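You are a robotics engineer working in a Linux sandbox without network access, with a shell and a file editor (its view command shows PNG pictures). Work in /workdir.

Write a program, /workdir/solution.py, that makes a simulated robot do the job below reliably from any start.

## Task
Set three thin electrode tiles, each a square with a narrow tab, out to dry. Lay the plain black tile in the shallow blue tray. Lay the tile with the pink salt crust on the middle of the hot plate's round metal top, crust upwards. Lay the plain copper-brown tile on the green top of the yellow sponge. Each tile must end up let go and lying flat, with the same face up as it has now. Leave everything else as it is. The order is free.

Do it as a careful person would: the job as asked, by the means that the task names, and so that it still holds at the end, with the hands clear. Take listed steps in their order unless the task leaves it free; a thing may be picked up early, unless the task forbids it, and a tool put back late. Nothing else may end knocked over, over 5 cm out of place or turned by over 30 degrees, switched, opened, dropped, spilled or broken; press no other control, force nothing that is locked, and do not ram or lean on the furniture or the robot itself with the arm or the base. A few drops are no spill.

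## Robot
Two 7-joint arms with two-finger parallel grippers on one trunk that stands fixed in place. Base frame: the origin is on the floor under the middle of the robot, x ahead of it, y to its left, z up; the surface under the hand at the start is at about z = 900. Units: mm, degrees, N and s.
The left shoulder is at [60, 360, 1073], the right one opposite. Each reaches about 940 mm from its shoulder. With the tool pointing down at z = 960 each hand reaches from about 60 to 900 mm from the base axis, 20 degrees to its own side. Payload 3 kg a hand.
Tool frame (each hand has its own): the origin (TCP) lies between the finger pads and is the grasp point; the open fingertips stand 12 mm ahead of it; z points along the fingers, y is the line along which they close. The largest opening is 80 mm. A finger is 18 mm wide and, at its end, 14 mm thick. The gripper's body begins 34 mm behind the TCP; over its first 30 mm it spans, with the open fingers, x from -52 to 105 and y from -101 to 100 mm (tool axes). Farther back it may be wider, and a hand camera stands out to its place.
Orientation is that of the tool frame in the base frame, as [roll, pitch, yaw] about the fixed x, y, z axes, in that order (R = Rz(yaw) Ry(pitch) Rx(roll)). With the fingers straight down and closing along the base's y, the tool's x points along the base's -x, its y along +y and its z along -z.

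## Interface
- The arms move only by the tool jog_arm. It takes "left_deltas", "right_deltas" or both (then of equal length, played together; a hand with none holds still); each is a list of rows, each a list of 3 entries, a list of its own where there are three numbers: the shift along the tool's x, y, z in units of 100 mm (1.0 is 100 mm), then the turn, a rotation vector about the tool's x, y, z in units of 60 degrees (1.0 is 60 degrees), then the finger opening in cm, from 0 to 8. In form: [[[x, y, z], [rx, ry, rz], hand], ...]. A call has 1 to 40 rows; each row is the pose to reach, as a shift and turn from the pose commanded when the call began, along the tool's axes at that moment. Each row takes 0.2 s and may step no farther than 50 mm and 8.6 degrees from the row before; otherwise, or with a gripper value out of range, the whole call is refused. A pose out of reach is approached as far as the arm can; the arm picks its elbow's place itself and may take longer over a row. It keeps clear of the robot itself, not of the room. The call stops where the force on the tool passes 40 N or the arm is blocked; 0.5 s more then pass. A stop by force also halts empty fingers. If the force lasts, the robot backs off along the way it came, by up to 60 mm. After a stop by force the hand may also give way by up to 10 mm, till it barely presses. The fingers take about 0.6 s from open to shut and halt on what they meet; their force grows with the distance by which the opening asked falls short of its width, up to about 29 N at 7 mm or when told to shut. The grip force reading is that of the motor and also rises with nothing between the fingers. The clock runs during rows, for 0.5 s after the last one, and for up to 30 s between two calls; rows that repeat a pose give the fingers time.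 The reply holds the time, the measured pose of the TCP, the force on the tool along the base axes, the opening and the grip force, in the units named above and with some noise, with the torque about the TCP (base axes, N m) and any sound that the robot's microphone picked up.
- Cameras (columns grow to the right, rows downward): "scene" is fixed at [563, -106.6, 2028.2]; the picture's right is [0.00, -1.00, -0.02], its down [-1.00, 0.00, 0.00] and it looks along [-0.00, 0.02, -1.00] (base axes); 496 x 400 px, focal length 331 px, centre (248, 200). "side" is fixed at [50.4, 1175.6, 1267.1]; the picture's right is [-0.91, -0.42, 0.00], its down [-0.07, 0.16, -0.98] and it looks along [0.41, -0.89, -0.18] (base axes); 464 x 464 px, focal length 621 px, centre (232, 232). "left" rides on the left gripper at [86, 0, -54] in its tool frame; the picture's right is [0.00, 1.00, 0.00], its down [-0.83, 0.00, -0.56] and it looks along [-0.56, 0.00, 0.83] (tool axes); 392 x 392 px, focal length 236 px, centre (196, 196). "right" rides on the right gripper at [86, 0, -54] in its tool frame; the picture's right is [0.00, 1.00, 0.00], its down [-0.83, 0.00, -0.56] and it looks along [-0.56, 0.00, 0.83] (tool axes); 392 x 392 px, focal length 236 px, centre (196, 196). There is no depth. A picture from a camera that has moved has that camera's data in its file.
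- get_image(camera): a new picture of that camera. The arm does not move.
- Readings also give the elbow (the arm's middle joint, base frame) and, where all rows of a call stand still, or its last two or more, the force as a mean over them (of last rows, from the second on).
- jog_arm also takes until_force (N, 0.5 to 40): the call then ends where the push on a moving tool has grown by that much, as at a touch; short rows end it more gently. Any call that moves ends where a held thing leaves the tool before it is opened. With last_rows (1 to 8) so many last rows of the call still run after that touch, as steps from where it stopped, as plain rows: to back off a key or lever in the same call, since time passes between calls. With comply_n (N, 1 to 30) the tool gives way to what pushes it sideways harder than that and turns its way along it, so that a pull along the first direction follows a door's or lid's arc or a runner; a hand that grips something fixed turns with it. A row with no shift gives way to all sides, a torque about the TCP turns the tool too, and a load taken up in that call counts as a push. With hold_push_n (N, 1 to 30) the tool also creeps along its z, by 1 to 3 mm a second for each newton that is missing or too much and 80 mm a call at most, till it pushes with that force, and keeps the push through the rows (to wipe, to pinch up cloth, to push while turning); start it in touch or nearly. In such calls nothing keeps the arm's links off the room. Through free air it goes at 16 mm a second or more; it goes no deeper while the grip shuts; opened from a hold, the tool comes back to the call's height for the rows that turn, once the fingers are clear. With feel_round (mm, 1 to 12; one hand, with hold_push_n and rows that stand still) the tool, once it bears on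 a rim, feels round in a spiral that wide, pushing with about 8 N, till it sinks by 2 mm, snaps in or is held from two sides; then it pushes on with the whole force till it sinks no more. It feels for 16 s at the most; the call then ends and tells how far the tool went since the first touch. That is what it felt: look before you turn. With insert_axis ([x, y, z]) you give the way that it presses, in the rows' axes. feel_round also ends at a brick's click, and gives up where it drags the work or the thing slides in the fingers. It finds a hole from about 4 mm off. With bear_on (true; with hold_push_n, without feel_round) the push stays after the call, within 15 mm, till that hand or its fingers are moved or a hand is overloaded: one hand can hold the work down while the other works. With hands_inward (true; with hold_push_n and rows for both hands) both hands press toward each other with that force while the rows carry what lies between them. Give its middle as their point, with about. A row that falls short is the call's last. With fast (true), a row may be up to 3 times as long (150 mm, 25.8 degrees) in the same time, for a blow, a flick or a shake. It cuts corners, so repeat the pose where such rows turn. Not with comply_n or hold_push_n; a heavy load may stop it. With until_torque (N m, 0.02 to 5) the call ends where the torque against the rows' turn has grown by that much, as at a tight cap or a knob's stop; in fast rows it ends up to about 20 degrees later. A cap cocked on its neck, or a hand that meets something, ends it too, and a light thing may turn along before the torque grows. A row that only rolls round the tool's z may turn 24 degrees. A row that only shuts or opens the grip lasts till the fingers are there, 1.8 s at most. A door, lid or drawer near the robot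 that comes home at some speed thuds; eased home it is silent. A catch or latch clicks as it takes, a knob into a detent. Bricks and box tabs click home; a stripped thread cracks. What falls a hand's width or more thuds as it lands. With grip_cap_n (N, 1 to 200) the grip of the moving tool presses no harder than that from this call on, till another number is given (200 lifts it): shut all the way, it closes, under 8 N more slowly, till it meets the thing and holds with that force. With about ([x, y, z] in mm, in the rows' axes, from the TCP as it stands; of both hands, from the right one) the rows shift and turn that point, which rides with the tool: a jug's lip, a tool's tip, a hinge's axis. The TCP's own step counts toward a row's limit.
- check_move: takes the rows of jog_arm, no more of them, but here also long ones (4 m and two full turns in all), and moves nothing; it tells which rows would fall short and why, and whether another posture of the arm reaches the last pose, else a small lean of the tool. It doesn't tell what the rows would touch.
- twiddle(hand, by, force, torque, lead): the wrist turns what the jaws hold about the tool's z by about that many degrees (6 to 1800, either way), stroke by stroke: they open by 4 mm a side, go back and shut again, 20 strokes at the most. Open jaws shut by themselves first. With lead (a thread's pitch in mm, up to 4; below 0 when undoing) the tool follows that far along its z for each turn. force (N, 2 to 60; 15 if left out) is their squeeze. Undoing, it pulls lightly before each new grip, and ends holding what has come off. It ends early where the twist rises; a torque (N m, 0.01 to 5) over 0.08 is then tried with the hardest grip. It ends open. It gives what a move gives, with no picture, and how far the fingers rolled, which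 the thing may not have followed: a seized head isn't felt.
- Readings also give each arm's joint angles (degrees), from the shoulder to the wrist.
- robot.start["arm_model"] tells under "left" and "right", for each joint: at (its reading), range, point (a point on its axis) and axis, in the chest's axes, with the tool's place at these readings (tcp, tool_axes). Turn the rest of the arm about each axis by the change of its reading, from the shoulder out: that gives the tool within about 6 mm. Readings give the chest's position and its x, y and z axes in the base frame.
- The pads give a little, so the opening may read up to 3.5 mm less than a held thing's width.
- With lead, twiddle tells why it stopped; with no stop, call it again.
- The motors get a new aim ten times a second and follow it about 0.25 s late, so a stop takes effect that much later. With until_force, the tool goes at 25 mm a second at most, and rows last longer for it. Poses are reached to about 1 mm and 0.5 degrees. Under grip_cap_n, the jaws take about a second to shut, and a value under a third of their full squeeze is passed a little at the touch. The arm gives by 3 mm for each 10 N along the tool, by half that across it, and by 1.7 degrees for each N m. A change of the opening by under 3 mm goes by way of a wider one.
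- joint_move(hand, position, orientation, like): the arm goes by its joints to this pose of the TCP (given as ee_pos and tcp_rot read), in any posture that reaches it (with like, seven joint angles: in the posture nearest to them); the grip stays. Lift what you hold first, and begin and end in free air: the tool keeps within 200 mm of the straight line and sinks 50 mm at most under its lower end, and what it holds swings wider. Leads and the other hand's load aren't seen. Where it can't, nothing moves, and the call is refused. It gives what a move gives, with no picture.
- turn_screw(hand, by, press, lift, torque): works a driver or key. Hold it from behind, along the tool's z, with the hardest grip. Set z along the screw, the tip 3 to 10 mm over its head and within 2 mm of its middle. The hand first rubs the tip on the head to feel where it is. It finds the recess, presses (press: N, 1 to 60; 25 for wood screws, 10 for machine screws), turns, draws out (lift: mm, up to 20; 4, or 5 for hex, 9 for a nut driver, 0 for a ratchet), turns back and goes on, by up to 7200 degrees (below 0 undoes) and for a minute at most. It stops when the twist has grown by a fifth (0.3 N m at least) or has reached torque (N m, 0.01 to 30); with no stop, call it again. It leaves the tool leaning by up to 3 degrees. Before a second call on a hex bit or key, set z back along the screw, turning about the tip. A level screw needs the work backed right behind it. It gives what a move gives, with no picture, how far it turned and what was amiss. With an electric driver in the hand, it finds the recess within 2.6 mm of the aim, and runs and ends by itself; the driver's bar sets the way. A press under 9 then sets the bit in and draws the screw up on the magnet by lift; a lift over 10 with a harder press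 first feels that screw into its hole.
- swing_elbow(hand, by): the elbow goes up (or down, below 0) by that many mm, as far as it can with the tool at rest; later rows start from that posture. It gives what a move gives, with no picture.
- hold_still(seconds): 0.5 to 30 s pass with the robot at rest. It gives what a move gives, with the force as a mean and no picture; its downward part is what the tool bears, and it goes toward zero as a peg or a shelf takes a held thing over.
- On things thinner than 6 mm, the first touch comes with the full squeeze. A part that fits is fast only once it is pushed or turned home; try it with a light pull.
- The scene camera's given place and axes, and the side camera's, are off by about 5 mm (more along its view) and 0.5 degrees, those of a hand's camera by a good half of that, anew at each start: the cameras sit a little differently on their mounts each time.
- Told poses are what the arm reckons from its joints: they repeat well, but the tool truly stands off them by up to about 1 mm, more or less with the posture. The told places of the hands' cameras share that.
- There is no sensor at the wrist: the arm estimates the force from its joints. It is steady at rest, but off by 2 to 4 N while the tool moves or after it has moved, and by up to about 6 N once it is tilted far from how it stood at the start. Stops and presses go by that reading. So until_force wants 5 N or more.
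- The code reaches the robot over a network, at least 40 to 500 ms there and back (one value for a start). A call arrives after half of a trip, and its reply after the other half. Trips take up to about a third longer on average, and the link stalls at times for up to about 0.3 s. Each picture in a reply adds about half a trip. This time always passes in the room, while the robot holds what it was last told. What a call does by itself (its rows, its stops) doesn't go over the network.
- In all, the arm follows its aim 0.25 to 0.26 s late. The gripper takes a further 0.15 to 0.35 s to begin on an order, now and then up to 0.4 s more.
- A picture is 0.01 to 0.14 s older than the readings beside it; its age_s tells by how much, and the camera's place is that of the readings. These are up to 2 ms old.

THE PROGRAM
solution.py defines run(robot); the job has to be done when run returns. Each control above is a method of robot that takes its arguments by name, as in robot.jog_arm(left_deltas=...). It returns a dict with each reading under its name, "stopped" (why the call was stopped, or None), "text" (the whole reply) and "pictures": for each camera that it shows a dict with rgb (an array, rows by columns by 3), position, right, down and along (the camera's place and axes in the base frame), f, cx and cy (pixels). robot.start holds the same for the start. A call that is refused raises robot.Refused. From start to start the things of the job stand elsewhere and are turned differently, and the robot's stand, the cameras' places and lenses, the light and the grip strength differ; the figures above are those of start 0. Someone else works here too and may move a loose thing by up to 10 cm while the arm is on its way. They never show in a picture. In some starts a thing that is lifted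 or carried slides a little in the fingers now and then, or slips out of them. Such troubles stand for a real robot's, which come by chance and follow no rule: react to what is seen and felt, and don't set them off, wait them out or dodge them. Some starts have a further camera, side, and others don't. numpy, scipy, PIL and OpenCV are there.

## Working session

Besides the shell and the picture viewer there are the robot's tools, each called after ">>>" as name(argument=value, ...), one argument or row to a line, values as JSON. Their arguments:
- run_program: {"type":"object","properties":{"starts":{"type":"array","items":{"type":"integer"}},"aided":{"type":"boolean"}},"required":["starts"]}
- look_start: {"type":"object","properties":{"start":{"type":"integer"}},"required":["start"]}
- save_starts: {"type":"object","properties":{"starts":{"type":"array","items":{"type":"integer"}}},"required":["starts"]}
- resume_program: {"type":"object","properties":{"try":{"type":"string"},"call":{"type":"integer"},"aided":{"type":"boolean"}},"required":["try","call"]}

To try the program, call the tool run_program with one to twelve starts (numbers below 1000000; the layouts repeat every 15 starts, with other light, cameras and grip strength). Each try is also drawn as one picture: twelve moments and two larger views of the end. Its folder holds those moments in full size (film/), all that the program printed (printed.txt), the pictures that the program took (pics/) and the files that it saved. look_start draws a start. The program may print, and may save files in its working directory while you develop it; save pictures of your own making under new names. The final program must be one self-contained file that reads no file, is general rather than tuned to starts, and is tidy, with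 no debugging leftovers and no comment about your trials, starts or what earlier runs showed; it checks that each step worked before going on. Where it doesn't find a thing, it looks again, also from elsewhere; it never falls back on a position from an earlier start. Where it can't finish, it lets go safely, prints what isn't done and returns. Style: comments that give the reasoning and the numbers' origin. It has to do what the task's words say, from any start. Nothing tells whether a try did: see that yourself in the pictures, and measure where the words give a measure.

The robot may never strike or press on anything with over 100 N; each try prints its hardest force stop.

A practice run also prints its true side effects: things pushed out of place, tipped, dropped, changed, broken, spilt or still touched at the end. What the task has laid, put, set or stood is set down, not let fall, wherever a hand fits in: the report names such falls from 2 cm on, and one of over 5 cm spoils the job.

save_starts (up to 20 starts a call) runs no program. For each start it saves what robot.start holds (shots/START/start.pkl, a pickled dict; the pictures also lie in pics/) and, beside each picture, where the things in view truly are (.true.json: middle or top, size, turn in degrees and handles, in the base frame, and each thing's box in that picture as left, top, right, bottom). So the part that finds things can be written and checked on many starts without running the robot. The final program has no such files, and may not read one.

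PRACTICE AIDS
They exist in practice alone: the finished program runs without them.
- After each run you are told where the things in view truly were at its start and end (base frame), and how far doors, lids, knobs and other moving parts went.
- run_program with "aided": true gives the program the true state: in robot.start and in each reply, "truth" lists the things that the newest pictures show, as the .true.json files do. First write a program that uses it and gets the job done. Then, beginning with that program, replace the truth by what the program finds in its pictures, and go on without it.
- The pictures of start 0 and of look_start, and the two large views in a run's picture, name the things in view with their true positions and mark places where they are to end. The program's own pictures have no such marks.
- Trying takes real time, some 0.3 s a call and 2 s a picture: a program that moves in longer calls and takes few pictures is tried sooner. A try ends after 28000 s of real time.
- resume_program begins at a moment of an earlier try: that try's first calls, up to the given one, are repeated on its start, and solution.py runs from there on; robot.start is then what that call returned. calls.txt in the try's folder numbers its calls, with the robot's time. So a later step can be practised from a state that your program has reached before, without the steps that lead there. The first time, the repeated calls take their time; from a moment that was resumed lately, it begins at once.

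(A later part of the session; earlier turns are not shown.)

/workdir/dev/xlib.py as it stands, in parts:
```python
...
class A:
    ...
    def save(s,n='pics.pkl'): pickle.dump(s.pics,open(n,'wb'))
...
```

```bash
cd /workdir; python - <<'P'
from PIL import Image
names=['290_left','305_left','308_left','326_left','363_left','374_left']
W=Image.new('RGB',(392*3,392*2))
for i,n in enumerate(names): W.paste(Image.open(f'/workdir/runs/039_start85/pics/{n}.png').convert('RGB').resize((392,392)),((i%3)*392,(i//3)*392))
W.save('/tmp/s85.png')
P
sed -n 408,528p src/p6_job.py
```

```text
    # Carrying

    def at_rest(self, tile, pose):
        """Where a tile that is let go at this pose comes to lie: on the bench or on one of the targets."""
        cell, level = tuple(AREA.index(pose).astype(int).clip(0, np.array(AREA.shape) - 1)), BENCH
        for target in self.poses.keys() & TARGETS.values():
            if footprint(target.corners, self.poses[target])[cell]:
                level = self.poses[target][2] - target.hollow
        return flat(*pose[:2], level + tile.height, pose[5])

    def check_hold(self, arm):
        """Raises Dropped where the hand should hold a tile and its opening shows that it doesn't."""
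        if self.load and not (self.load.grip.fits(arm.gap) and "left the tool" not in (arm.stop or "")):
            self.release(arm)
            raise Dropped

    def pick(self, arm, tile, grip, hold):
        """Grip the tile and lift it; false, with the tile looked for anew, where that didn't work."""
        goal = arm.unwound(compose(self.poses[tile], hold))
        # Fingers that are wide open hide less of the tile.
        wide = self.room.clearance(raised(goal, HOVER), hand_balls(80)) > 10
        if not self.hover(arm, tile, goal, 80 if wide else grip.opening):
            return False
        arm.move(arm.pose, opening=grip.opening)
        pose = self.poses[tile]
        allowance = 2.5 + grip.depth * self.perched(tile)
        if self.lower(arm, compose(pose, hold), 0 if grip.depth else 4) < allowance:
            # A slow first closing lets the tile line itself up between the pads.
            arm.move(arm.pose, opening=0, grip_cap_n=5, wait=6)
            arm.move(arm.pose, grip_cap_n=200, wait=2)
            if grip.fits(arm.gap):
                rim = placed(tile.outline[::4] * [1, 1, 0, 0], pose)
                self.load = Load(arm, tile, grip, hold_of(pose, arm.pose), (rim - arm.pose[:3]) @ axes_of(arm.pose))
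                self.rise(arm, 16 + grip.depth)
                return True
            arm.move(arm.pose, opening=grip.opening)
        self.rise(arm)
        self.locate(tile)
        return False

    def release(self, arm):
        """Open the hand, lift it and see where the tile lies."""
        load, self.load = self.load, None
        self.poses[load.tile] = self.at_rest(load.tile, held_at(arm.pose, load.hold))
        arm.move(arm.pose, opening=load.grip.opening, wait=2)
        self.rise(arm, 40)
        self.locate(load.tile)

    def set_aside(self, arm):
        """Put the tile in the hand down on a free patch, where its tab can be taken."""
        tile, hold, room = self.load.tile, self.load.hold, self.room
        floor, target, carrier = room.floor(tile), self.poses[TARGETS[tile]], self.carrier(tile)

        def score(guesses):
            spots = np.insert(guesses, [2, 2, 2], [BENCH + tile.height, 0, 0], 1)
            hands = laying(arm, tile, hold, spots)
            # A free circle of 75 mm holds the tile whichever way its tab points.
            free = np.min([sample(floor, AREA.index(spots)[:, ::-1]).clip(max=100) - 75,
                           room_over(arm, room, hands, hand_balls(self.load.grip.opening)),
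                           BY_TAB.worth(carrier, room, tile, spots, 0 * guesses[:, 0], 0)], 0)
            return (free - np.linalg.norm((hands - arm.pose) * [1, 1, 0, 0, 0, 1], axis=1) / 60
                    - np.linalg.norm((spots - target)[:, :2], axis=1) / 60)

        for _ in range(4):
            (x, y, yaw), _ = evolve(score, [room.edge + 75, -400, 0], [room.edge + 230, 400, 360])
            spot = flat(x, y, BENCH + tile.height, yaw)
            goal = laying(arm, tile, hold, spot)
            # A tile that was taken aslant hangs lower than the fingers.
            droop = max(0, BENCH - placed(self.load.rim, goal)[:, 2].min())
            if self.travel(arm, raised(goal, 15 + droop)):
                break
            self.rise(arm, 25)
        else:
            goal = raised(arm.pose, goal[2] - arm.pose[2])
        self.lower(arm, goal)
        self.release(arm)

    def carrier(self, tile):
        """The arm on the target's side, unless the target is too near its shoulder or hemmed in."""
        pose = self.poses[TARGETS[tile]]
        return max(self.arms, key=lambda arm: min(12, room_to_lay(arm, self.room, tile, pose).max())
                   + 3 * (arm is self.arm_for(pose)))

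    def lay(self, arm):
        """Carry the tile to its target, look at that from close by, and lower the tile onto it.

        At the first lookout the tile is 50 mm past its bed, so that it doesn't hide the target; at the second it is
        straight over it. The higher ones show more, and the highest only serves to find a target that has been
        moved. Where nothing works, the tile is put down and the target looked for with an empty hand.
        """
        tile, hold = self.load.tile, self.load.hold
        target = TARGETS[tile]
        # At 47 mm over its bed a sagging tile still clears the target, and one that slips falls under the 50 allowed.
        turns, over = TURNS[target], 46 - self.load.grip.depth
        # Lengthwise on the sponge is neater than across it, and that is neater than askew.
        neatness = np.select([turns % target.period == 0, turns % 90 == 0], [25, 12], 5)

        def hand_for(turn, shift=0, height=0):
            return laying(arm, tile, hold, compose(bed(tile, self.poses[target], turn), flat(-shift, 0, height, 0)))

        for shift, height, within in 2 * ((50, over, 30), (0, over, 30), (10, 100, 30), (30, 210, 160)):
            free = room_to_lay(arm, self.room, tile, self.poses[target], hold)
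            effort = np.abs([hand_for(turn)[5] - arm.pose[5] for turn in turns])
            best = np.argmax(np.minimum(free, neatness) - effort / 40 - 99 * (free < -2))
            lookout = hand_for(turns[best], shift, height)
            if free[best] < -2 or room_for(arm, self.room, lookout, self.balls(10)) < min(8, free[best] - 1):
                continue
            before = self.poses[target]
            if not (self.travel(arm, lookout) and self.look(arm, target, within, 0.15) and within == 30):
                continue
            # Two sightings must agree; each is good to about 3 mm.
            if shift_between(before, self.poses[target], target.period) < 8:
                if self.lower(arm, hand_for(turns[best])) < 3:
                    return self.release(arm)
                self.rise(arm, over)
                break
        self.set_aside(arm)
        self.locate(target)

    # Deciding
```

View /tmp/s85.png

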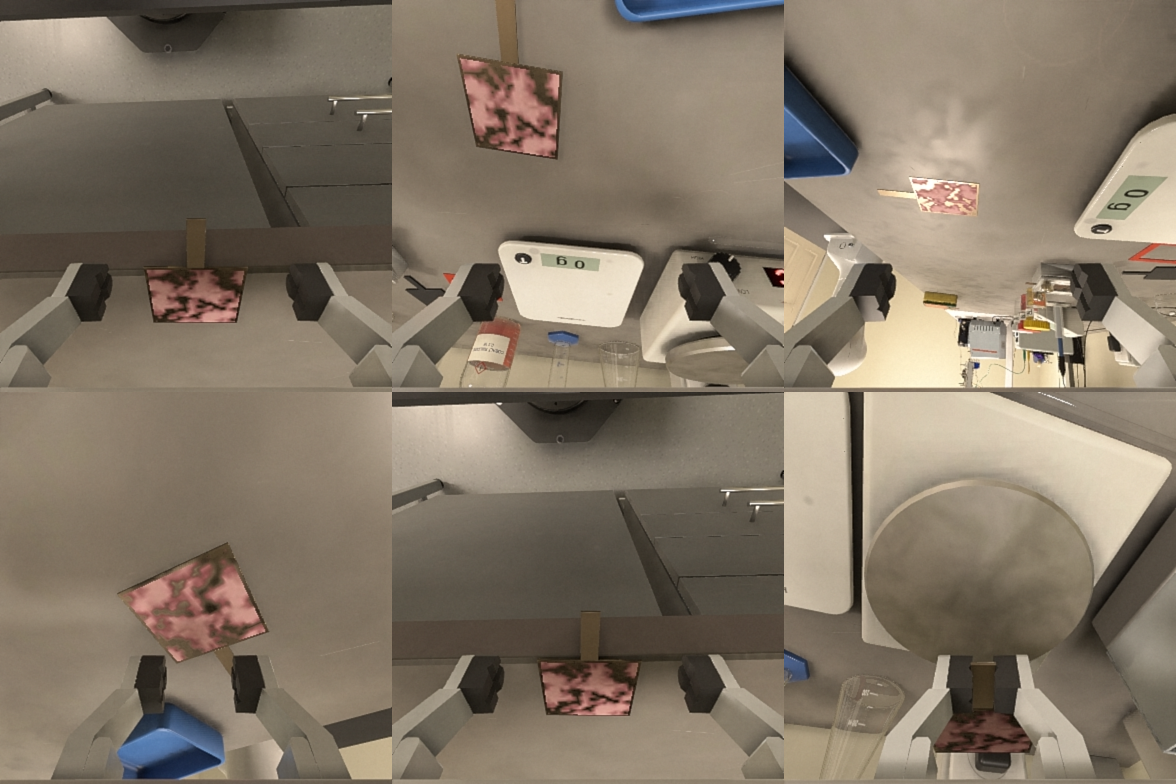

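```bash
cd /workdir; cat > /tmp/seq.py <<'P'
import sys,json,glob,numpy as np
C=np.array([[0,1,0],[-.83,0,-.56],[-.56,0,.83]]); C/=np.linalg.norm(C,axis=1)[:,None]
for run in sys.argv[1:]:
    T=[l.split()[1] for l in open(f'{run}/calls.txt') if 'get_image' in l]
    F=sorted(glob.glob(f'{run}/pics/*.json'),key=lambda f:int(f.split('/')[-1].split('_')[0])); F=[f for f in F if 'true' not in f and not f.split('/')[-1].startswith('000')]
    out=[]
    for t,f in zip(T,F):
        d=json.load(open(f)); R=np.array([d[k] for k in ('right','down','along')]).T@C; p=np.array(d['position'])-R@[86,0,-54]
        if float(t)<130: continue
        tilt=np.degrees(np.arccos(-R[2,2])); a=f.split('_')[-1][0]
        if tilt<3 and p[2]<950: k='slide'; 
        elif tilt<3: k='HELD'
        else: k='look'
        if k=='HELD' : out.append([k+a,1,f"{float(t):.0f}:{p[0]:.0f},{p[1]:.0f},{p[2]:.0f}"])
        elif out and out[-1][0]==k+a: out[-1][1]+=1
        else: out.append([k+a,1,f"{float(t):.0f}:{p[0]:.0f},{p[1]:.0f}" if k=='slide' else ''])
    print(run[5:],' '.join((f"{k[0].upper()}{k[-1]}{n}({s})" if s else f"l{n}") for k,n,s in out))
P
python /tmp/seq.py runs/038_* runs/039_* runs/040_*
```

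```text
038_start119 l11 Sl1(241:325,-45) l1 Sl4(247:263,-44) Hl1(285:317,-316,985) l3 Sl2(354:545,187) l1 Sl10(382:465,143) l1 Sl3(465:236,49) l1 Hl1(508:584,505,1033) l11 Sl1(840:738,76) l4 Hl1(906:385,204,963) l3 l3 l6
038_start126 l10 Hr1(213:272,-14,961) l3 Hr1(227:278,48,960) Sl2(260:284,-244) l1 Sl1(275:227,-46) l1 Sr1(294:174,-38) Hr1(317:376,-425,984) Hr1(319:369,-417,1046) l3 Hl1(374:277,48,964) Sl1(382:273,-1) l1 Hl1(386:272,-10,960) l3 Sl2(421:469,-21) l1 Sl3(442:426,-59) l1 Sl3(471:284,-101) l1 Sl4(494:279,-101) l1 Sl1(534:271,-100) l1 Sl3(553:270,-99) l3 Sl3(610:261,-99) l2 Sr1(759:816,-112) l4 Hl1(846:289,-14,963) Hl1(860:288,-14,1015) l15 Hl1(913:649,171,1150) l6 l12 Hr1(974:651,-40,1150) Hr1(975:650,-170,1151) l6 l10 l3 Sl1(1154:264,-97) l2 Sl2(1166:225,-98) Hl1(1200:583,303,1033) l6
038_start136 l10 Sl6(227:233,-193) Sr1(265:167,-44) Hr1(284:369,-398,984) Hr1(286:364,-390,1045) l3 l2 Sl4(357:438,90) l1 Sl7(395:330,56) l5 l18 l2 l1 l3 l1 Hr1(1050:265,226,963) l3 l3 l6
038_start82 l10 Sr2(232:519,0) l1 Sr1(243:328,-77) l1 Sr1(249:273,-74) Hr1(267:398,-423,986) l3 l1 Sl2(326:551,117) l1 Sl4(347:504,53) l2 Sl5(384:398,-60) l3 l3 Sl2(503:344,-63) l1 Sl2(514:324,-63) l3 l3 Sl5(624:359,-55) Hl1(666:681,450,1033) l5 l1 l6 l4 l5 l3 l6
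038_start94 l10 Sr1(243:464,66) l3 Sr6(310:423,151) Hr1(362:439,-515,986) l3 l1 Sl3(428:539,94) l1 Sl1(455:463,93) l1 Sl6(481:402,89) l1 Sl1(519:271,91) l6 Sl2(587:401,148) l3 Sl2(620:334,91) l1 Sl1(635:271,92) l6 Sl2(710:384,130) l1 Sl3(723:325,89) l2 Sl1(762:271,91) Hl1(789:683,404,1032) l3 Hl1(847:485,399,964) Hl1(849:485,399,964) Sl2(856:484,395) Hl1(861:476,387,958) l1 l3 Sl1(946:526,229) l4 l3 l6
039_start83 l14 Sr1(258:406,-167) l3 Sr4(299:370,-222) l1 Sr1(323:276,-56) l1 Hr1(357:449,-453,986) l5 Sr1(442:451,-16) l1 Hr1(448:443,-64,959) l1 Sl3(489:480,41) l1 Sl4(521:337,40) l1 Sl1(558:277,40) l1 Hl1(590:637,349,1036) l3 Hl1(641:442,-64,963) Sl2(652:446,-52) Hl1(657:452,4,958) Sl1(665:702,-68) Hl1(687:469,6,963) l3 l3 l6
039_start85 l1 l10 Sr2(291:342,122) l2 Sr3(312:329,123) l1 Sr2(341:329,124) l1 Hr1(388:356,-308,986) l3 Sl1(447:643,138) l4 Sl2(495:472,112) l1 Sl1(530:408,100) l1 Sl1(554:426,100) l3 Sl3(590:340,87) l9 Sl2(692:403,171) l1 Sl2(716:388,152) l1 Sl1(741:345,107) l2 Sl1(755:325,90) l5 Sr1(847:727,50) Hr1(871:361,362,965) l3 l3 l6
039_start86 l13 Sr1(234:395,-168) l1 Sr1(238:328,-96) l2 Hr1(269:507,-403,1046) l7 Hr1(346:510,-14,959) Sl9(374:646,133) l2 Sl4(456:340,90) l1 Hl1(502:686,448,1033) l3 l1 Sr2(564:513,54) l2 Hr1(605:482,-27,1010) l2 l1 Hl1(649:513,107,963) l3 l3 l6
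039_start87 l13 Sr1(234:362,-141) l1 Sr2(239:326,-94) l5 Sl2(334:644,32) l1 Sl1(346:464,43) l3 Sl5(387:500,36) l1 Sl3(422:327,35) Hl1(455:681,347,1034) l3 l4 l3 l1 l3 Sl1(666:545,15) l4 l3 l6
039_start88 l10 Sr3(267:526,-216) l1 Sr2(283:326,-95) l11 Hl1(441:495,53,963) Hl1(443:494,54,965) Sl2(451:492,17) l1 Sl3(470:644,85) l2 Sl3(507:402,84) l3 Sl1(542:325,81) l7 Sl1(605:268,88) l4 Hl1(672:491,-17,962) Sl1(680:494,21) l1 Hl1(684:492,56,958) l4 l2 Hl1(798:516,56,1013) l2 l3 l6
040_start90 l10 Sr1(231:386,5) l3 Sr2(245:377,4) l4 Sl2(327:697,87) l1 Sl9(340:480,51) l1 Hl1(432:733,402,1034) l3 Sr1(485:808,-87) l5 Sr1(558:791,-101) l3 Sl1(630:482,-2) l7 Hl1(702:464,145,963) l3 l3 l6
040_start92 l10 Sr1(244:423,-76) l3 Sr3(281:355,-121) l1 Sr2(297:328,-88) l4 l1 Sl1(380:563,136) l1 Sl2(397:577,136) l1 Sl1(423:501,118) l4 Sl1(461:373,94) l1 Sl2(465:329,87) l8 Sl1(580:539,105) Hl1(595:431,248,963) l3 l3 l6
040_start93 l10 Sr1(225:577,-72) l1 Sr3(236:454,-80) l1 Hr1(268:482,-433,987) l3 Sl4(330:695,136) l1 Sl2(364:472,97) l2 Sl1(396:380,84) l1 Sl1(421:396,83) l10 Sl2(520:550,111) l1 Sl1(532:377,83) l1 Sl4(553:391,85) Hl1(589:735,452,1034) l3 l1 l3 Sl1(713:539,121) Hl1(729:417,186,963) l3 l3 l6
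040_start95 l11 Sr1(246:439,-9) l3 l1 Sr1(317:409,-89) l1 Sr1(322:378,-90) l1 Hr1(356:467,-447,987) l3 Sl2(410:692,85) l2 Sl1(445:527,88) l1 Sl1(465:551,87) l2 Sl2(480:375,88) l1 Sl1(508:377,83) l1 Sl1(517:322,87) Hl1(542:729,399,1033) l3 l1 l3 Sl1(670:530,203) l8 Hl1(777:474,284,963) l3 l3 l6
040_start99 l10 l1 Sr2(274:328,-145) l4 Sr1(316:318,-126) l1 Sr4(322:286,-76) l4 l1 Hl1(431:445,90,964) l2 Hl1(443:453,-22,959) Sl4(460:594,133) l2 Sl5(509:425,88) l2 Sl1(543:275,55) l6 Sl2(626:448,45) Hl1(631:444,94,959) Sl1(639:715,0) l3 Sl1(724:391,-111) Hl1(742:447,74,964) l3 l3 l6/tmp/seq.py:10: RuntimeWarning: invalid value encountered in arccos
  tilt=np.degrees(np.arccos(-R[2,2])); a=f.split('_')[-1][0]
```

```bash
cd /workdir; cat > /tmp/sheet.py <<'P'
import sys,json,glob,numpy as np
from PIL import Image,ImageDraw
C=np.array([[0,1,0],[-.83,0,-.56],[-.56,0,.83]]); C/=np.linalg.norm(C,axis=1)[:,None]
def sheet(name,specs,n=8,S=180):
    W=Image.new('RGB',(n*S,len(specs)*S))
    for r,(run,t0) in enumerate(specs):
        run='runs/'+run
        T=[float(l.split()[1]) for l in open(f'{run}/calls.txt') if 'get_image' in l]
        F=sorted(glob.glob(f'{run}/pics/*.json'),key=lambda f:int(f.split('/')[-1].split('_')[0])); F=[f for f in F if 'true' not in f and not f.split('/')[-1].startswith('000')]
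        for c,(t,f) in enumerate([(t,f) for t,f in zip(T,F) if t>=t0][:n]):
            d=json.load(open(f)); R=np.array([d[k] for k in ('right','down','along')]).T@C; p=np.array(d['position'])-R@[86,0,-54]
            im=Image.open(f[:-4]+'png').convert('RGB').resize((S,S)); D=ImageDraw.Draw(im)
            D.rectangle([0,0,S,11],fill='black'); D.text((1,0),f"{run.split('start')[1]} {t:.0f}s {p[0]:.0f},{p[1]:.0f},{p[2]:.0f}",fill='yellow')
            W.paste(im,(c*S,r*S))
    W.save(name)
sheet('/tmp/sl1.png',[('038_start94',518),('038_start94',634),('038_start82',405),('038_start82',520),('040_start93',425),('040_start95',250)])
sheet('/tmp/sl2.png',[('039_start88',540),('039_start88',604),('040_start99',542),('040_start90',484),('040_start90',629),('040_start95',669)])
sheet('/tmp/sl3.png',[('038_start126',490),('038_start126',609),('038_start126',758),('038_start126',1153),('039_start86',563),('039_start87',454)])
P
python /tmp/sheet.py
```

```text
(no output)
```

View /tmp/sl1.png

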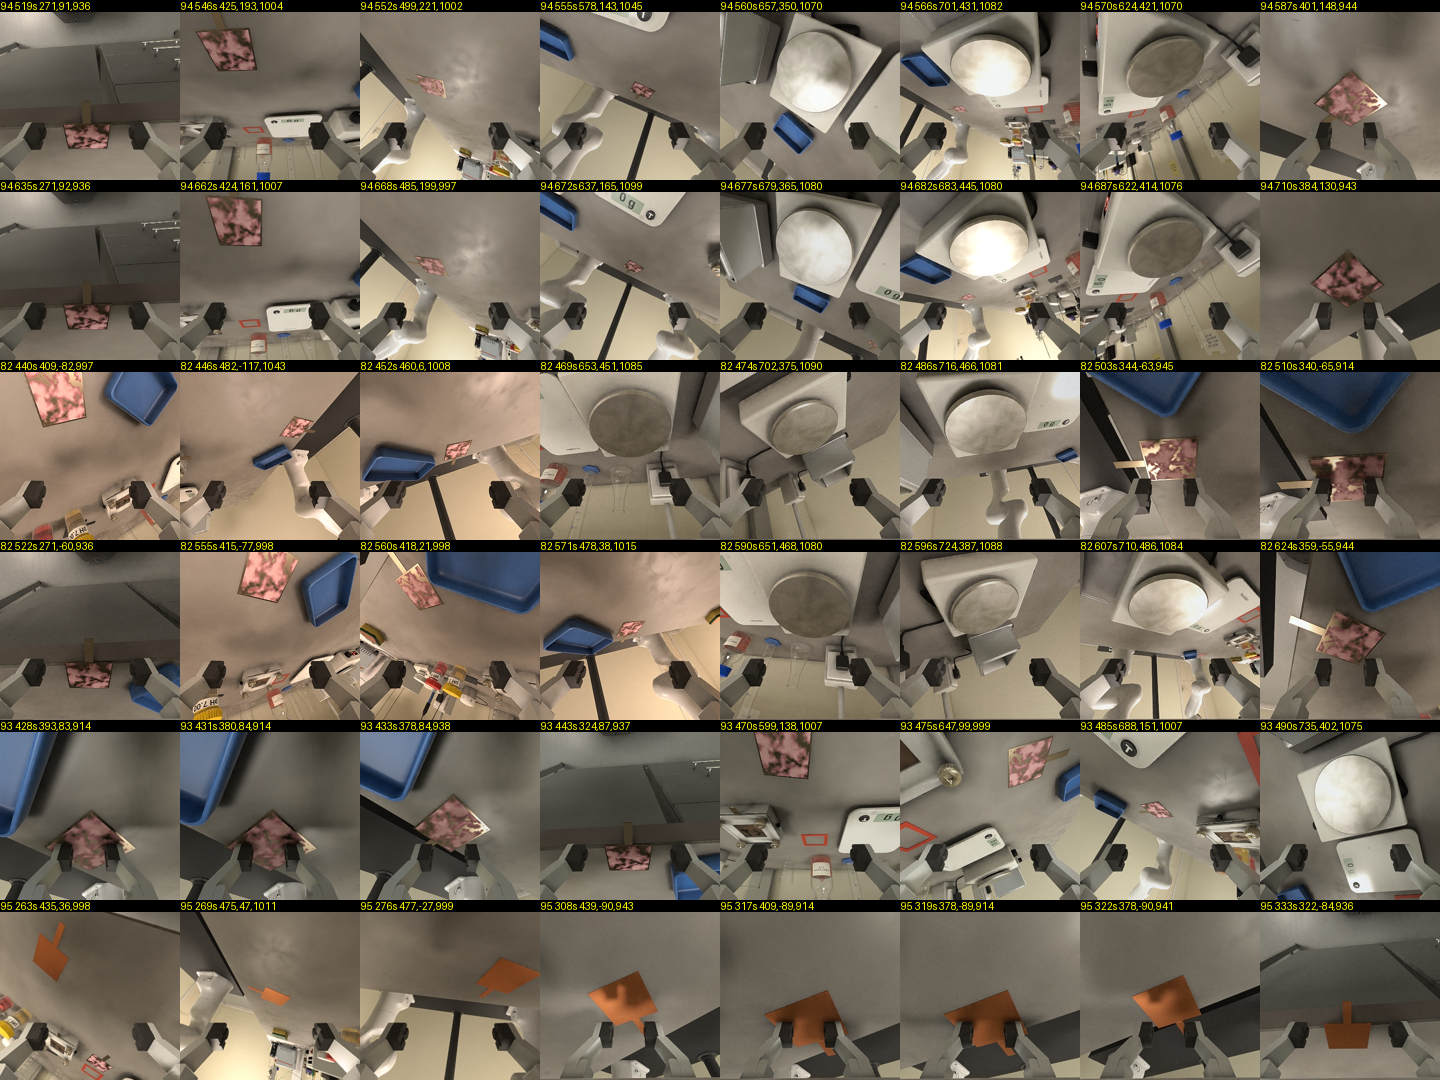

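View /tmp/sl2.png

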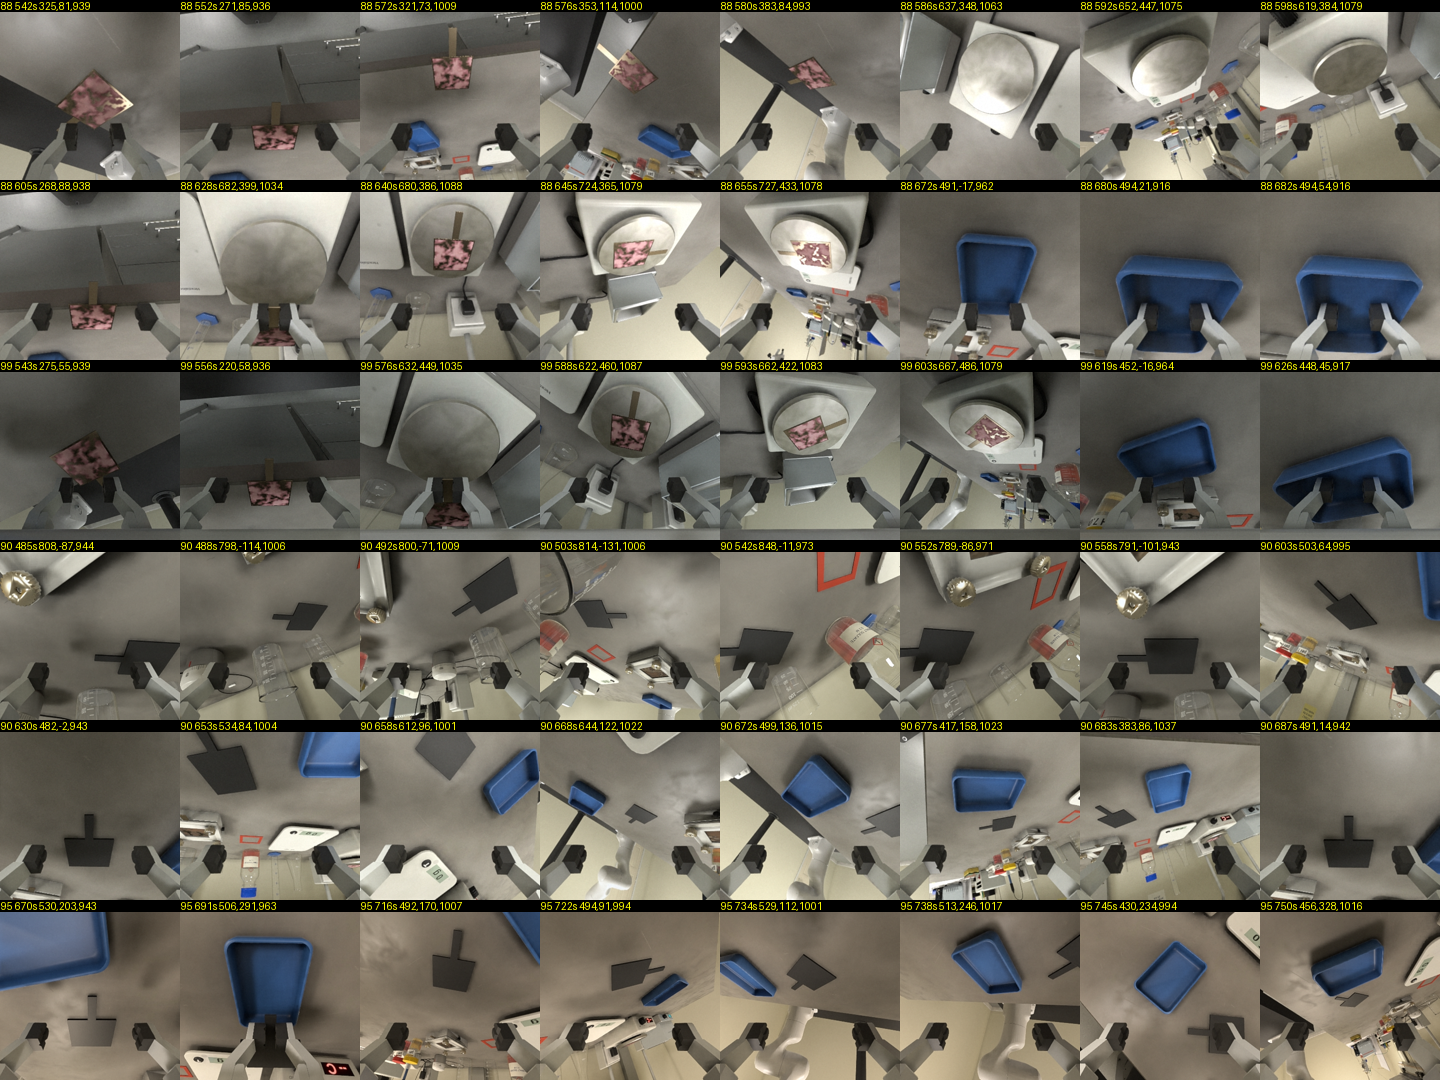

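View /tmp/sl3.png

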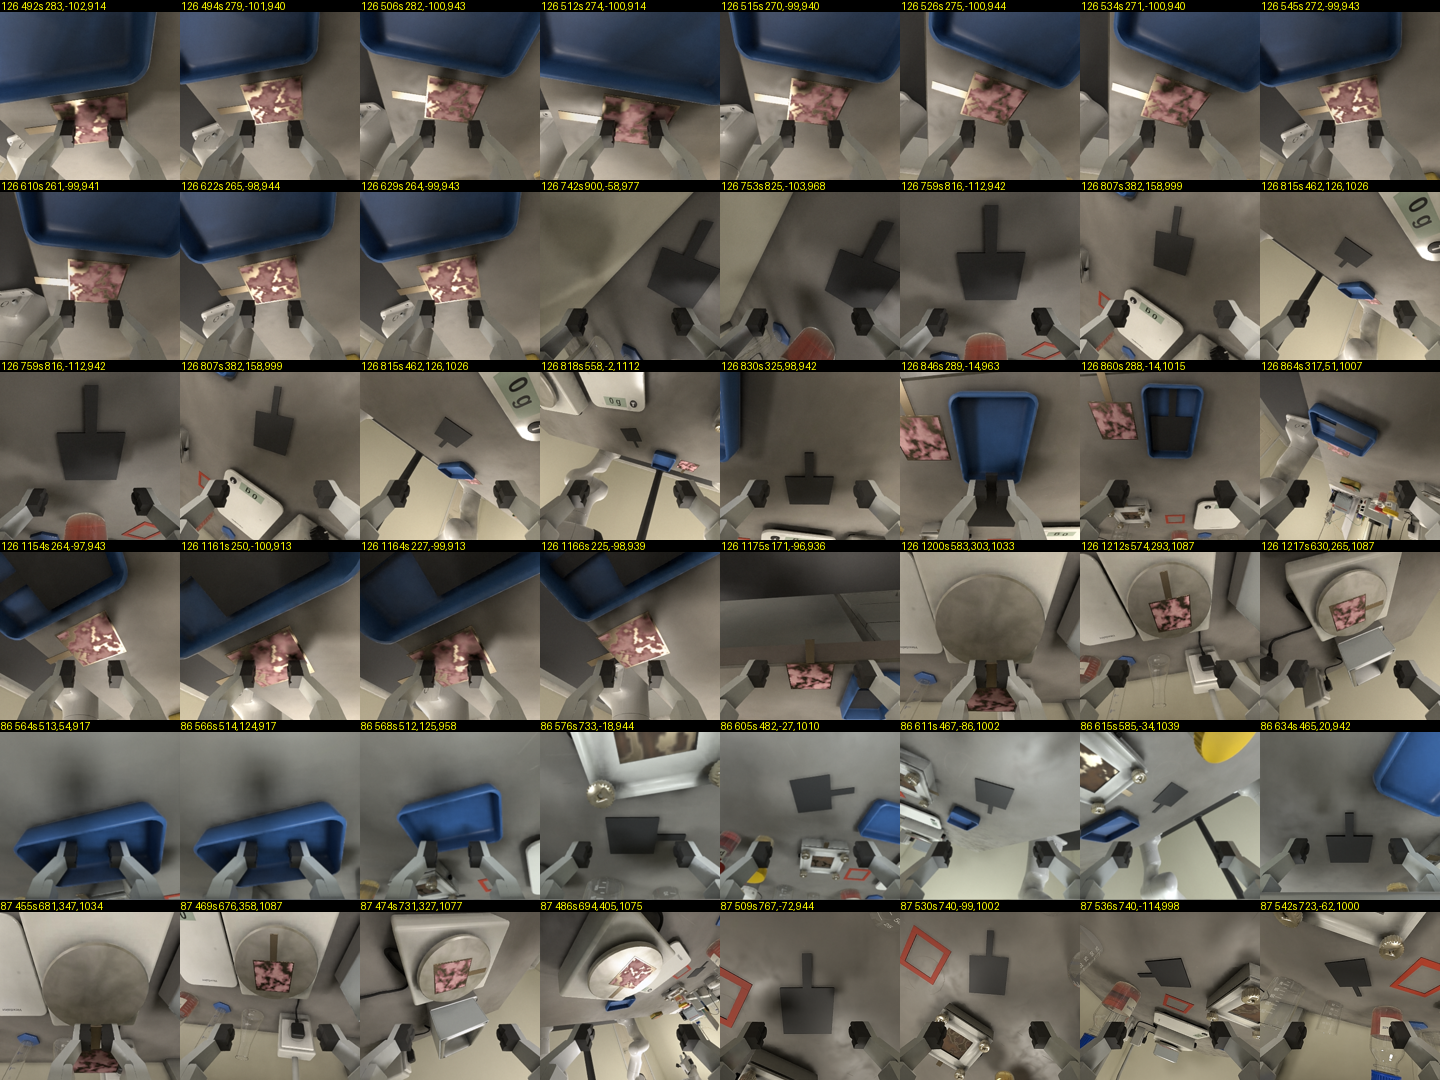

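>>> run_program(
  starts=[134,141,151,149,156],
)

```text
start 134: the program ran to its end; ended at 1066 s after 426 calls; force stops 0; side effects: none; picture: runs/041_start134/film.png
truly, at the start (base frame, mm): graphite electrode middle [880.0, 182.0, 901.0], turned -58.0 degrees; parts tray middle [393.0, 215.0, 911.0], turned -127.0 degrees; salt-crusted titanium electrode middle [527.0, 187.0, 900.0], turned -98.0 degrees; hot plate top [580.0, 500.0, 980.0], turned -90.0 degrees; copper electrode middle [388.0, -48.0, 900.0], turned 82.0 degrees; sponge middle [315.0, -313.0, 916.0]; meter probe middle [585.0, -224.0, 985.0], turned -90.0 degrees; red screw cap middle [500.0, -150.0, 971.0], turned -90.0 degrees; yellow screw cap middle [505.0, -75.0, 971.0], turned -90.0 degrees; white screw cap middle [490.0, -208.0, 971.0], turned -90.0 degrees; red buffer jar middle [500.0, -150.0, 937.0], turned -90.0 degrees; yellow buffer jar middle [505.0, -75.0, 937.0], turned -90.0 degrees; dial middle [700.0, -145.0, 948.0], turned to 0.0 degrees (shut 0.0, open 355.0); sample jar middle [490.0, -208.0, 937.0], turned -90.0 degrees; thumb nut middle [575.0, 20.0, 933.0], turned -90.0 degrees; kitchen timer middle [700.0, -145.0, 917.0], turned -90.0 degrees
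truly, at the end (base frame, mm): graphite electrode middle [392.0, 215.0, 905.0], turned -37.0 degrees; parts tray middle [392.0, 213.0, 911.0], turned -127.0 degrees; salt-crusted titanium electrode middle [572.0, 502.0, 980.0], turned -90.0 degrees; hot plate top [580.0, 500.0, 980.0], turned -90.0 degrees; copper electrode middle [311.0, -307.0, 933.0], turned -145.0 degrees; sponge middle [315.0, -313.0, 916.0]; green test lead middle [436.0, -667.0, 1095.0]; pump direction switch middle [313.0, -795.0, 1039.0], turned to 0.0 degrees (shut -25.0, open 25.0); flow cell middle [300.0, -897.0, 1143.0], turned -90.0 degrees; tube clamp lever middle [274.0, -785.0, 1010.0], turned to -0.0 degrees (shut 0.0, open 70.0); pump speed knob middle [338.0, -866.0, 1041.0], turned to 135.0 degrees (shut 0.0, open 270.0); yellow test lead middle [489.0, -827.0, 1087.0]; peristaltic pump middle [364.0, -820.0, 982.0], turned -73.0 degrees; green banana plug middle [527.0, -502.0, 1025.0], turned -90.0 degrees; yellow banana plug middle [545.0, -540.0, 1025.0], turned -90.0 degrees; counter zero key middle [500.0, -542.0, 983.0], slid to -0.0 (shut 0.0, open 2.0)
truly, parts that move: dial turns from 0 (shut) to 355 (open) degrees: 0 at the start, 0 to 0 on the way, 0 at the end; bench scale tare button slides from 0 (shut) to 2 (open) mm: -0 at the start, -0 to -0 on the way, -0 at the end; heat knob turns from 0 (shut) to 270 (open) degrees: 0 at the start, 0 to 0 on the way, 0 at the end; bath time knob turns from 0 (shut) to 270 (open) degrees: 0 at the start, 0 to 0 on the way, 0 at the end; current knob turns from 0 (shut) to 270 (open) degrees: 0 at the start, 0 to 0 on the way, 0 at the end; meter power key slides from 0 (shut) to 2 (open) mm: -0 at the start, -0 to -0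 on the way, -0 at the end; supply power switch turns from -12 (shut) to 12 (open) degrees: -12 at the start, -12 to -12 on the way, -12 at the end; output key slides from 0 (shut) to 2 (open) mm: -0 at the start, -0 to -0 on the way, -0 at the end

start 141: the program ran to its end; ended at 955 s after 426 calls; force stops 0; side effects: none; picture: runs/041_start141/film.png
truly, at the start (base frame, mm): graphite electrode middle [907.0, -99.0, 901.0], turned 29.0 degrees; parts tray middle [271.0, -14.0, 911.0], turned -5.0 degrees; salt-crusted titanium electrode middle [527.0, -12.0, 900.0], turned -98.0 degrees; hot plate top [580.0, 300.0, 980.0], turned -90.0 degrees; copper electrode middle [277.0, -227.0, 900.0], turned -161.0 degrees; sponge middle [347.0, -387.0, 916.0]; meter probe middle [585.0, -424.0, 985.0], turned -90.0 degrees; red screw cap middle [500.0, -350.0, 971.0], turned -90.0 degrees; white screw cap middle [490.0, -408.0, 971.0], turned -90.0 degrees; yellow screw cap middle [505.0, -275.0, 971.0], turned -90.0 degrees; red buffer jar middle [500.0, -350.0, 937.0], turned -90.0 degrees; sample jar middle [490.0, -408.0, 937.0], turned -90.0 degrees; meter power key middle [545.0, -475.0, 934.0], slid to -0.0 (shut 0.0, open 2.0); yellow buffer jar middle [505.0, -275.0, 937.0], turned -90.0 degrees; dial middle [700.0, -345.0, 948.0], turned to 0.0 degrees (shut 0.0, open 355.0); acidity meter middle [585.0, -480.0, 940.0], turned -90.0 degrees
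truly, at the end (base frame, mm): graphite electrode middle [274.0, -16.0, 905.0], turned -96.0 degrees; parts tray middle [271.0, -14.0, 911.0], turned -5.0 degrees; salt-crusted titanium electrode middle [572.0, 298.0, 980.0], turned -90.0 degrees; hot plate top [580.0, 300.0, 980.0], turned -90.0 degrees; copper electrode middle [352.0, -394.0, 933.0], turned 33.0 degrees; sponge middle [347.0, -387.0, 916.0]; green test lead middle [436.0, -867.0, 1095.0]; green banana plug middle [527.0, -702.0, 1025.0], turned -90.0 degrees; yellow banana plug middle [545.0, -740.0, 1025.0], turned -90.0 degrees; counter zero key middle [500.0, -742.0, 983.0], slid to -0.0 (shut 0.0, open 2.0); supply power switch middle [498.0, -638.0, 935.0], turned to -12.0 degrees (shut -12.0, open 12.0); output key middle [500.0, -674.0, 936.0], slid to -0.0 (shut 0.0, open 2.0); current knob middle [491.0, -730.0, 936.0], turned to 0.0 degrees (shut 0.0, open 270.0); bath time knob middle [466.0, 475.0, 926.0], turned to 0.0 degrees (shut 0.0, open 270.0); white screw cap middle [490.0, -408.0, 971.0], turned -90.0 degrees
truly, parts that move: meter power key slides from 0 (shut) to 2 (open) mm: -0 at the start, -0 to -0 on the way, -0 at the end; dial turns from 0 (shut) to 355 (open) degrees: 0 at the start, 0 to 0 on the way, 0 at the end; heat knob turns from 0 (shut) to 270 (open) degrees: 0 at the start, 0 to 0 on the way, 0 at the end; bench scale tare button slides from 0 (shut) to 2 (open) mm: -0 at the start, -0 to -0 on the way, -0 at the end; bath time knob turns from 0 (shut) to 270 (open) degrees: 0 at the start, 0 to 0 on the way, 0 at the end; current knob turns from 0 (shut) to 270 (open) degrees: 0 at the start, 0 to 0 on the way, 0 at the end; bath start key slides from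 0 (shut) to 2 (open) mm: -0 at the start, -0 to -0 on the way, -0 at the end; calibration key slides from 0 (shut) to 2 (open) mm: -0 at the start, -0 to -0 on the way, -0 at the end

start 151: the program ran to its end; ended at 1108 s after 438 calls; force stops 0; side effects: none; picture: runs/041_start151/film.png
truly, at the start (base frame, mm): graphite electrode middle [861.0, -142.0, 901.0], turned 164.0 degrees; parts tray middle [280.0, 220.0, 911.0], turned -23.0 degrees; salt-crusted titanium electrode middle [527.0, 87.0, 900.0], turned -98.0 degrees; hot plate top [580.0, 400.0, 980.0], turned -90.0 degrees; copper electrode middle [255.0, -199.0, 900.0], turned 71.0 degrees; sponge middle [345.0, -361.0, 916.0]; meter probe middle [585.0, -324.0, 985.0], turned -90.0 degrees; yellow screw cap middle [505.0, -175.0, 971.0], turned -90.0 degrees; red screw cap middle [500.0, -250.0, 971.0], turned -90.0 degrees; dial middle [700.0, -245.0, 948.0], turned to 0.0 degrees (shut 0.0, open 355.0); white screw cap middle [490.0, -308.0, 971.0], turned -90.0 degrees; yellow buffer jar middle [505.0, -175.0, 937.0], turned -90.0 degrees; kitchen timer middle [700.0, -245.0, 917.0], turned -90.0 degrees; thumb nut middle [575.0, -80.0, 933.0], turned -90.0 degrees; bench scale middle [585.0, 225.0, 909.0], turned -90.0 degrees; bench scale tare button middle [511.0, 176.0, 919.0], slid to -0.0 (shut 0.0, open 2.0)
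truly, at the end (base frame, mm): graphite electrode middle [280.0, 220.0, 905.0], turned 66.0 degrees; parts tray middle [280.0, 220.0, 911.0], turned -23.0 degrees; salt-crusted titanium electrode middle [572.0, 400.0, 980.0], turned -91.0 degrees; hot plate top [580.0, 400.0, 980.0], turned -90.0 degrees; copper electrode middle [348.0, -368.0, 933.0], turned 18.0 degrees; sponge middle [345.0, -361.0, 916.0]; green test lead middle [436.0, -767.0, 1095.0]; pump direction switch middle [313.0, -895.0, 1039.0], turned to 0.0 degrees (shut -25.0, open 25.0); tube clamp lever middle [274.0, -885.0, 1010.0], turned to -0.0 degrees (shut 0.0, open 70.0); green banana plug middle [527.0, -602.0, 1025.0], turned -90.0 degrees; yellow banana plug middle [545.0, -640.0, 1025.0], turned -90.0 degrees; counter zero key middle [500.0, -642.0, 983.0], slid to -0.0 (shut 0.0, open 2.0); flow cell middle [300.0, -997.0, 1143.0], turned -90.0 degrees; current knob middle [491.0, -630.0, 936.0], turned to 0.0 degrees (shut 0.0, open 270.0); yellow test lead middle [489.0, -927.0, 1087.0]; bath time knob middle [466.0, 575.0, 926.0], turned to 0.0 degrees (shut 0.0, open 270.0)
truly, parts that move: dial turns from 0 (shut) to 355 (open) degrees: 0 at the start, 0 to 0 on the way, 0 at the end; bench scale tare button slides from 0 (shut) to 2 (open) mm: -0 at the start, -0 to -0 on the way, -0 at the end; heat knob turns from 0 (shut) to 270 (open) degrees: 0 at the start, 0 to 0 on the way, 0 at the end; bath time knob turns from 0 (shut) to 270 (open) degrees: 0 at the start, 0 to 0 on the way, 0 at the end; pump direction switch turns from -25 (shut) to 25 (open) degrees: 0 at the start, 0 to 0 on the way, 0 at the end; counter zero key slides from 0 (shut) to 2 (open) mm: -0 at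 the start, -0 to -0 on the way, -0 at the end; bath start key slides from 0 (shut) to 2 (open) mm: -0 at the start, -0 to -0 on the way, -0 at the end; current knob turns from 0 (shut) to 270 (open) degrees: 0 at the start, 0 to 0 on the way, 0 at the end

start 149: the program ran to its end; ended at 1274 s after 523 calls; force stops 0; side effects: none; picture: runs/041_start149/film.png
truly, at the start (base frame, mm): graphite electrode middle [880.0, 182.0, 901.0], turned -58.0 degrees; parts tray middle [393.0, 215.0, 911.0], turned -127.0 degrees; salt-crusted titanium electrode middle [527.0, 187.0, 900.0], turned -98.0 degrees; hot plate top [580.0, 500.0, 980.0], turned -90.0 degrees; copper electrode middle [388.0, -48.0, 900.0], turned 82.0 degrees; sponge middle [315.0, -313.0, 916.0]; meter probe middle [585.0, -224.0, 985.0], turned -90.0 degrees; yellow screw cap middle [505.0, -75.0, 971.0], turned -90.0 degrees; red screw cap middle [500.0, -150.0, 971.0], turned -90.0 degrees; dial middle [700.0, -145.0, 948.0], turned to 0.0 degrees (shut 0.0, open 355.0); white screw cap middle [490.0, -208.0, 971.0], turned -90.0 degrees; yellow buffer jar middle [505.0, -75.0, 937.0], turned -90.0 degrees; thumb nut middle [575.0, 20.0, 933.0], turned -90.0 degrees; red buffer jar middle [500.0, -150.0, 937.0], turned -90.0 degrees; kitchen timer middle [700.0, -145.0, 917.0], turned -90.0 degrees; large beaker middle [770.0, -40.0, 947.0], turned -90.0 degrees
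truly, at the end (base frame, mm): graphite electrode middle [331.0, 161.0, 905.0], turned 144.0 degrees; parts tray middle [333.0, 161.0, 911.0], turned -127.0 degrees; salt-crusted titanium electrode middle [570.0, 498.0, 980.0], turned -85.0 degrees; hot plate top [580.0, 500.0, 980.0], turned -90.0 degrees; copper electrode middle [310.0, -309.0, 933.0], turned -145.0 degrees; sponge middle [315.0, -313.0, 916.0]; green test lead middle [436.0, -667.0, 1095.0]; pump direction switch middle [313.0, -795.0, 1039.0], turned to 0.0 degrees (shut -25.0, open 25.0); flow cell middle [300.0, -897.0, 1143.0], turned -90.0 degrees; tube clamp lever middle [274.0, -785.0, 1010.0], turned to -0.0 degrees (shut 0.0, open 70.0); pump speed knob middle [338.0, -866.0, 1041.0], turned to 135.0 degrees (shut 0.0, open 270.0); yellow test lead middle [489.0, -827.0, 1087.0]; peristaltic pump middle [364.0, -820.0, 982.0], turned -73.0 degrees; green banana plug middle [527.0, -502.0, 1025.0], turned -90.0 degrees; yellow banana plug middle [545.0, -540.0, 1025.0], turned -90.0 degrees; counter zero key middle [500.0, -542.0, 983.0], slid to -0.0 (shut 0.0, open 2.0)
truly, parts that move: dial turns from 0 (shut) to 355 (open) degrees: 0 at the start, 0 to 0 on the way, 0 at the end; heat knob turns from 0 (shut) to 270 (open) degrees: 0 at the start, 0 to 0 on the way, 0 at the end; bench scale tare button slides from 0 (shut) to 2 (open) mm: -0 at the start, -0 to -0 on the way, -0 at the end; bath time knob turns from 0 (shut) to 270 (open) degrees: 0 at the start, 0 to 0 on the way, 0 at the end; counter zero key slides from 0 (shut) to 2 (open) mm: -0 at the start, -0 to -0 on the way, -0 at the end; current knob turns from 0 (shut) to 270 (open) degrees: 0 at the start, 0 to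 0 on the way, 0 at the end; supply power switch turns from -12 (shut) to 12 (open) degrees: -12 at the start, -12 to -12 on the way, -12 at the end; calibration key slides from 0 (shut) to 2 (open) mm: -0 at the start, -0 to -0 on the way, -0 at the end

start 156: the program ran to its end; ended at 1232 s after 523 calls; force stops 0; side effects: none; picture: runs/041_start156/film.png
truly, at the start (base frame, mm): graphite electrode middle [907.0, -99.0, 901.0], turned 29.0 degrees; parts tray middle [271.0, -14.0, 911.0], turned -5.0 degrees; salt-crusted titanium electrode middle [527.0, -12.0, 900.0], turned -98.0 degrees; hot plate top [580.0, 300.0, 980.0], turned -90.0 degrees; copper electrode middle [277.0, -227.0, 900.0], turned -161.0 degrees; sponge middle [347.0, -387.0, 916.0]; yellow screw cap middle [505.0, -275.0, 971.0], turned -90.0 degrees; red screw cap middle [500.0, -350.0, 971.0], turned -90.0 degrees; meter probe middle [585.0, -424.0, 985.0], turned -90.0 degrees; white screw cap middle [490.0, -408.0, 971.0], turned -90.0 degrees; yellow buffer jar middle [505.0, -275.0, 937.0], turned -90.0 degrees; red buffer jar middle [500.0, -350.0, 937.0], turned -90.0 degrees; thumb nut middle [495.0, -180.0, 933.0], turned -90.0 degrees; thumb nut middle [575.0, -180.0, 933.0], turned -90.0 degrees; sample jar middle [490.0, -408.0, 937.0], turned -90.0 degrees; tube fitting middle [535.0, -190.0, 912.0], turned -90.0 degrees
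truly, at the end (base frame, mm): graphite electrode middle [268.0, -15.0, 905.0], turned -97.0 degrees; parts tray middle [269.0, -15.0, 911.0], turned -6.0 degrees; salt-crusted titanium electrode middle [571.0, 301.0, 980.0], turned -90.0 degrees; hot plate top [580.0, 300.0, 980.0], turned -90.0 degrees; copper electrode middle [351.0, -393.0, 933.0], turned 18.0 degrees; sponge middle [347.0, -387.0, 916.0]; green test lead middle [436.0, -867.0, 1095.0]; green banana plug middle [527.0, -702.0, 1025.0], turned -90.0 degrees; yellow banana plug middle [545.0, -740.0, 1025.0], turned -90.0 degrees; counter zero key middle [500.0, -742.0, 983.0], slid to -0.0 (shut 0.0, open 2.0); supply power switch middle [498.0, -638.0, 935.0], turned to -12.0 degrees (shut -12.0, open 12.0); output key middle [500.0, -674.0, 936.0], slid to -0.0 (shut 0.0, open 2.0); current knob middle [491.0, -730.0, 936.0], turned to 0.0 degrees (shut 0.0, open 270.0); bath time knob middle [466.0, 475.0, 926.0], turned to 0.0 degrees (shut 0.0, open 270.0); white screw cap middle [490.0, -408.0, 971.0], turned -90.0 degrees
truly, parts that move: heat knob turns from 0 (shut) to 270 (open) degrees: 0 at the start, 0 to 0 on the way, 0 at the end; bench scale tare button slides from 0 (shut) to 2 (open) mm: -0 at the start, -0 to -0 on the way, -0 at the end; supply power switch turns from -12 (shut) to 12 (open) degrees: -12 at the start, -12 to -12 on the way, -12 at the end; current knob turns from 0 (shut) to 270 (open) degrees: 0 at the start, 0 to 0 on the way, 0 at the end; bath time knob turns from 0 (shut) to 270 (open) degrees: 0 at the start, 0 to 0 on the way, 0 at the end; bath start key slides from 0 (shut) to 2 (open) mm: -0 at the start, -0 to -0 on the way, -0 at the end; meter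 power key slides from 0 (shut) to 2 (open) mm: -0 at the start, -0 to -0 on the way, -0 at the end; calibration key slides from 0 (shut) to 2 (open) mm: -0 at the start, -0 to -0 on the way, -0 at the end
```

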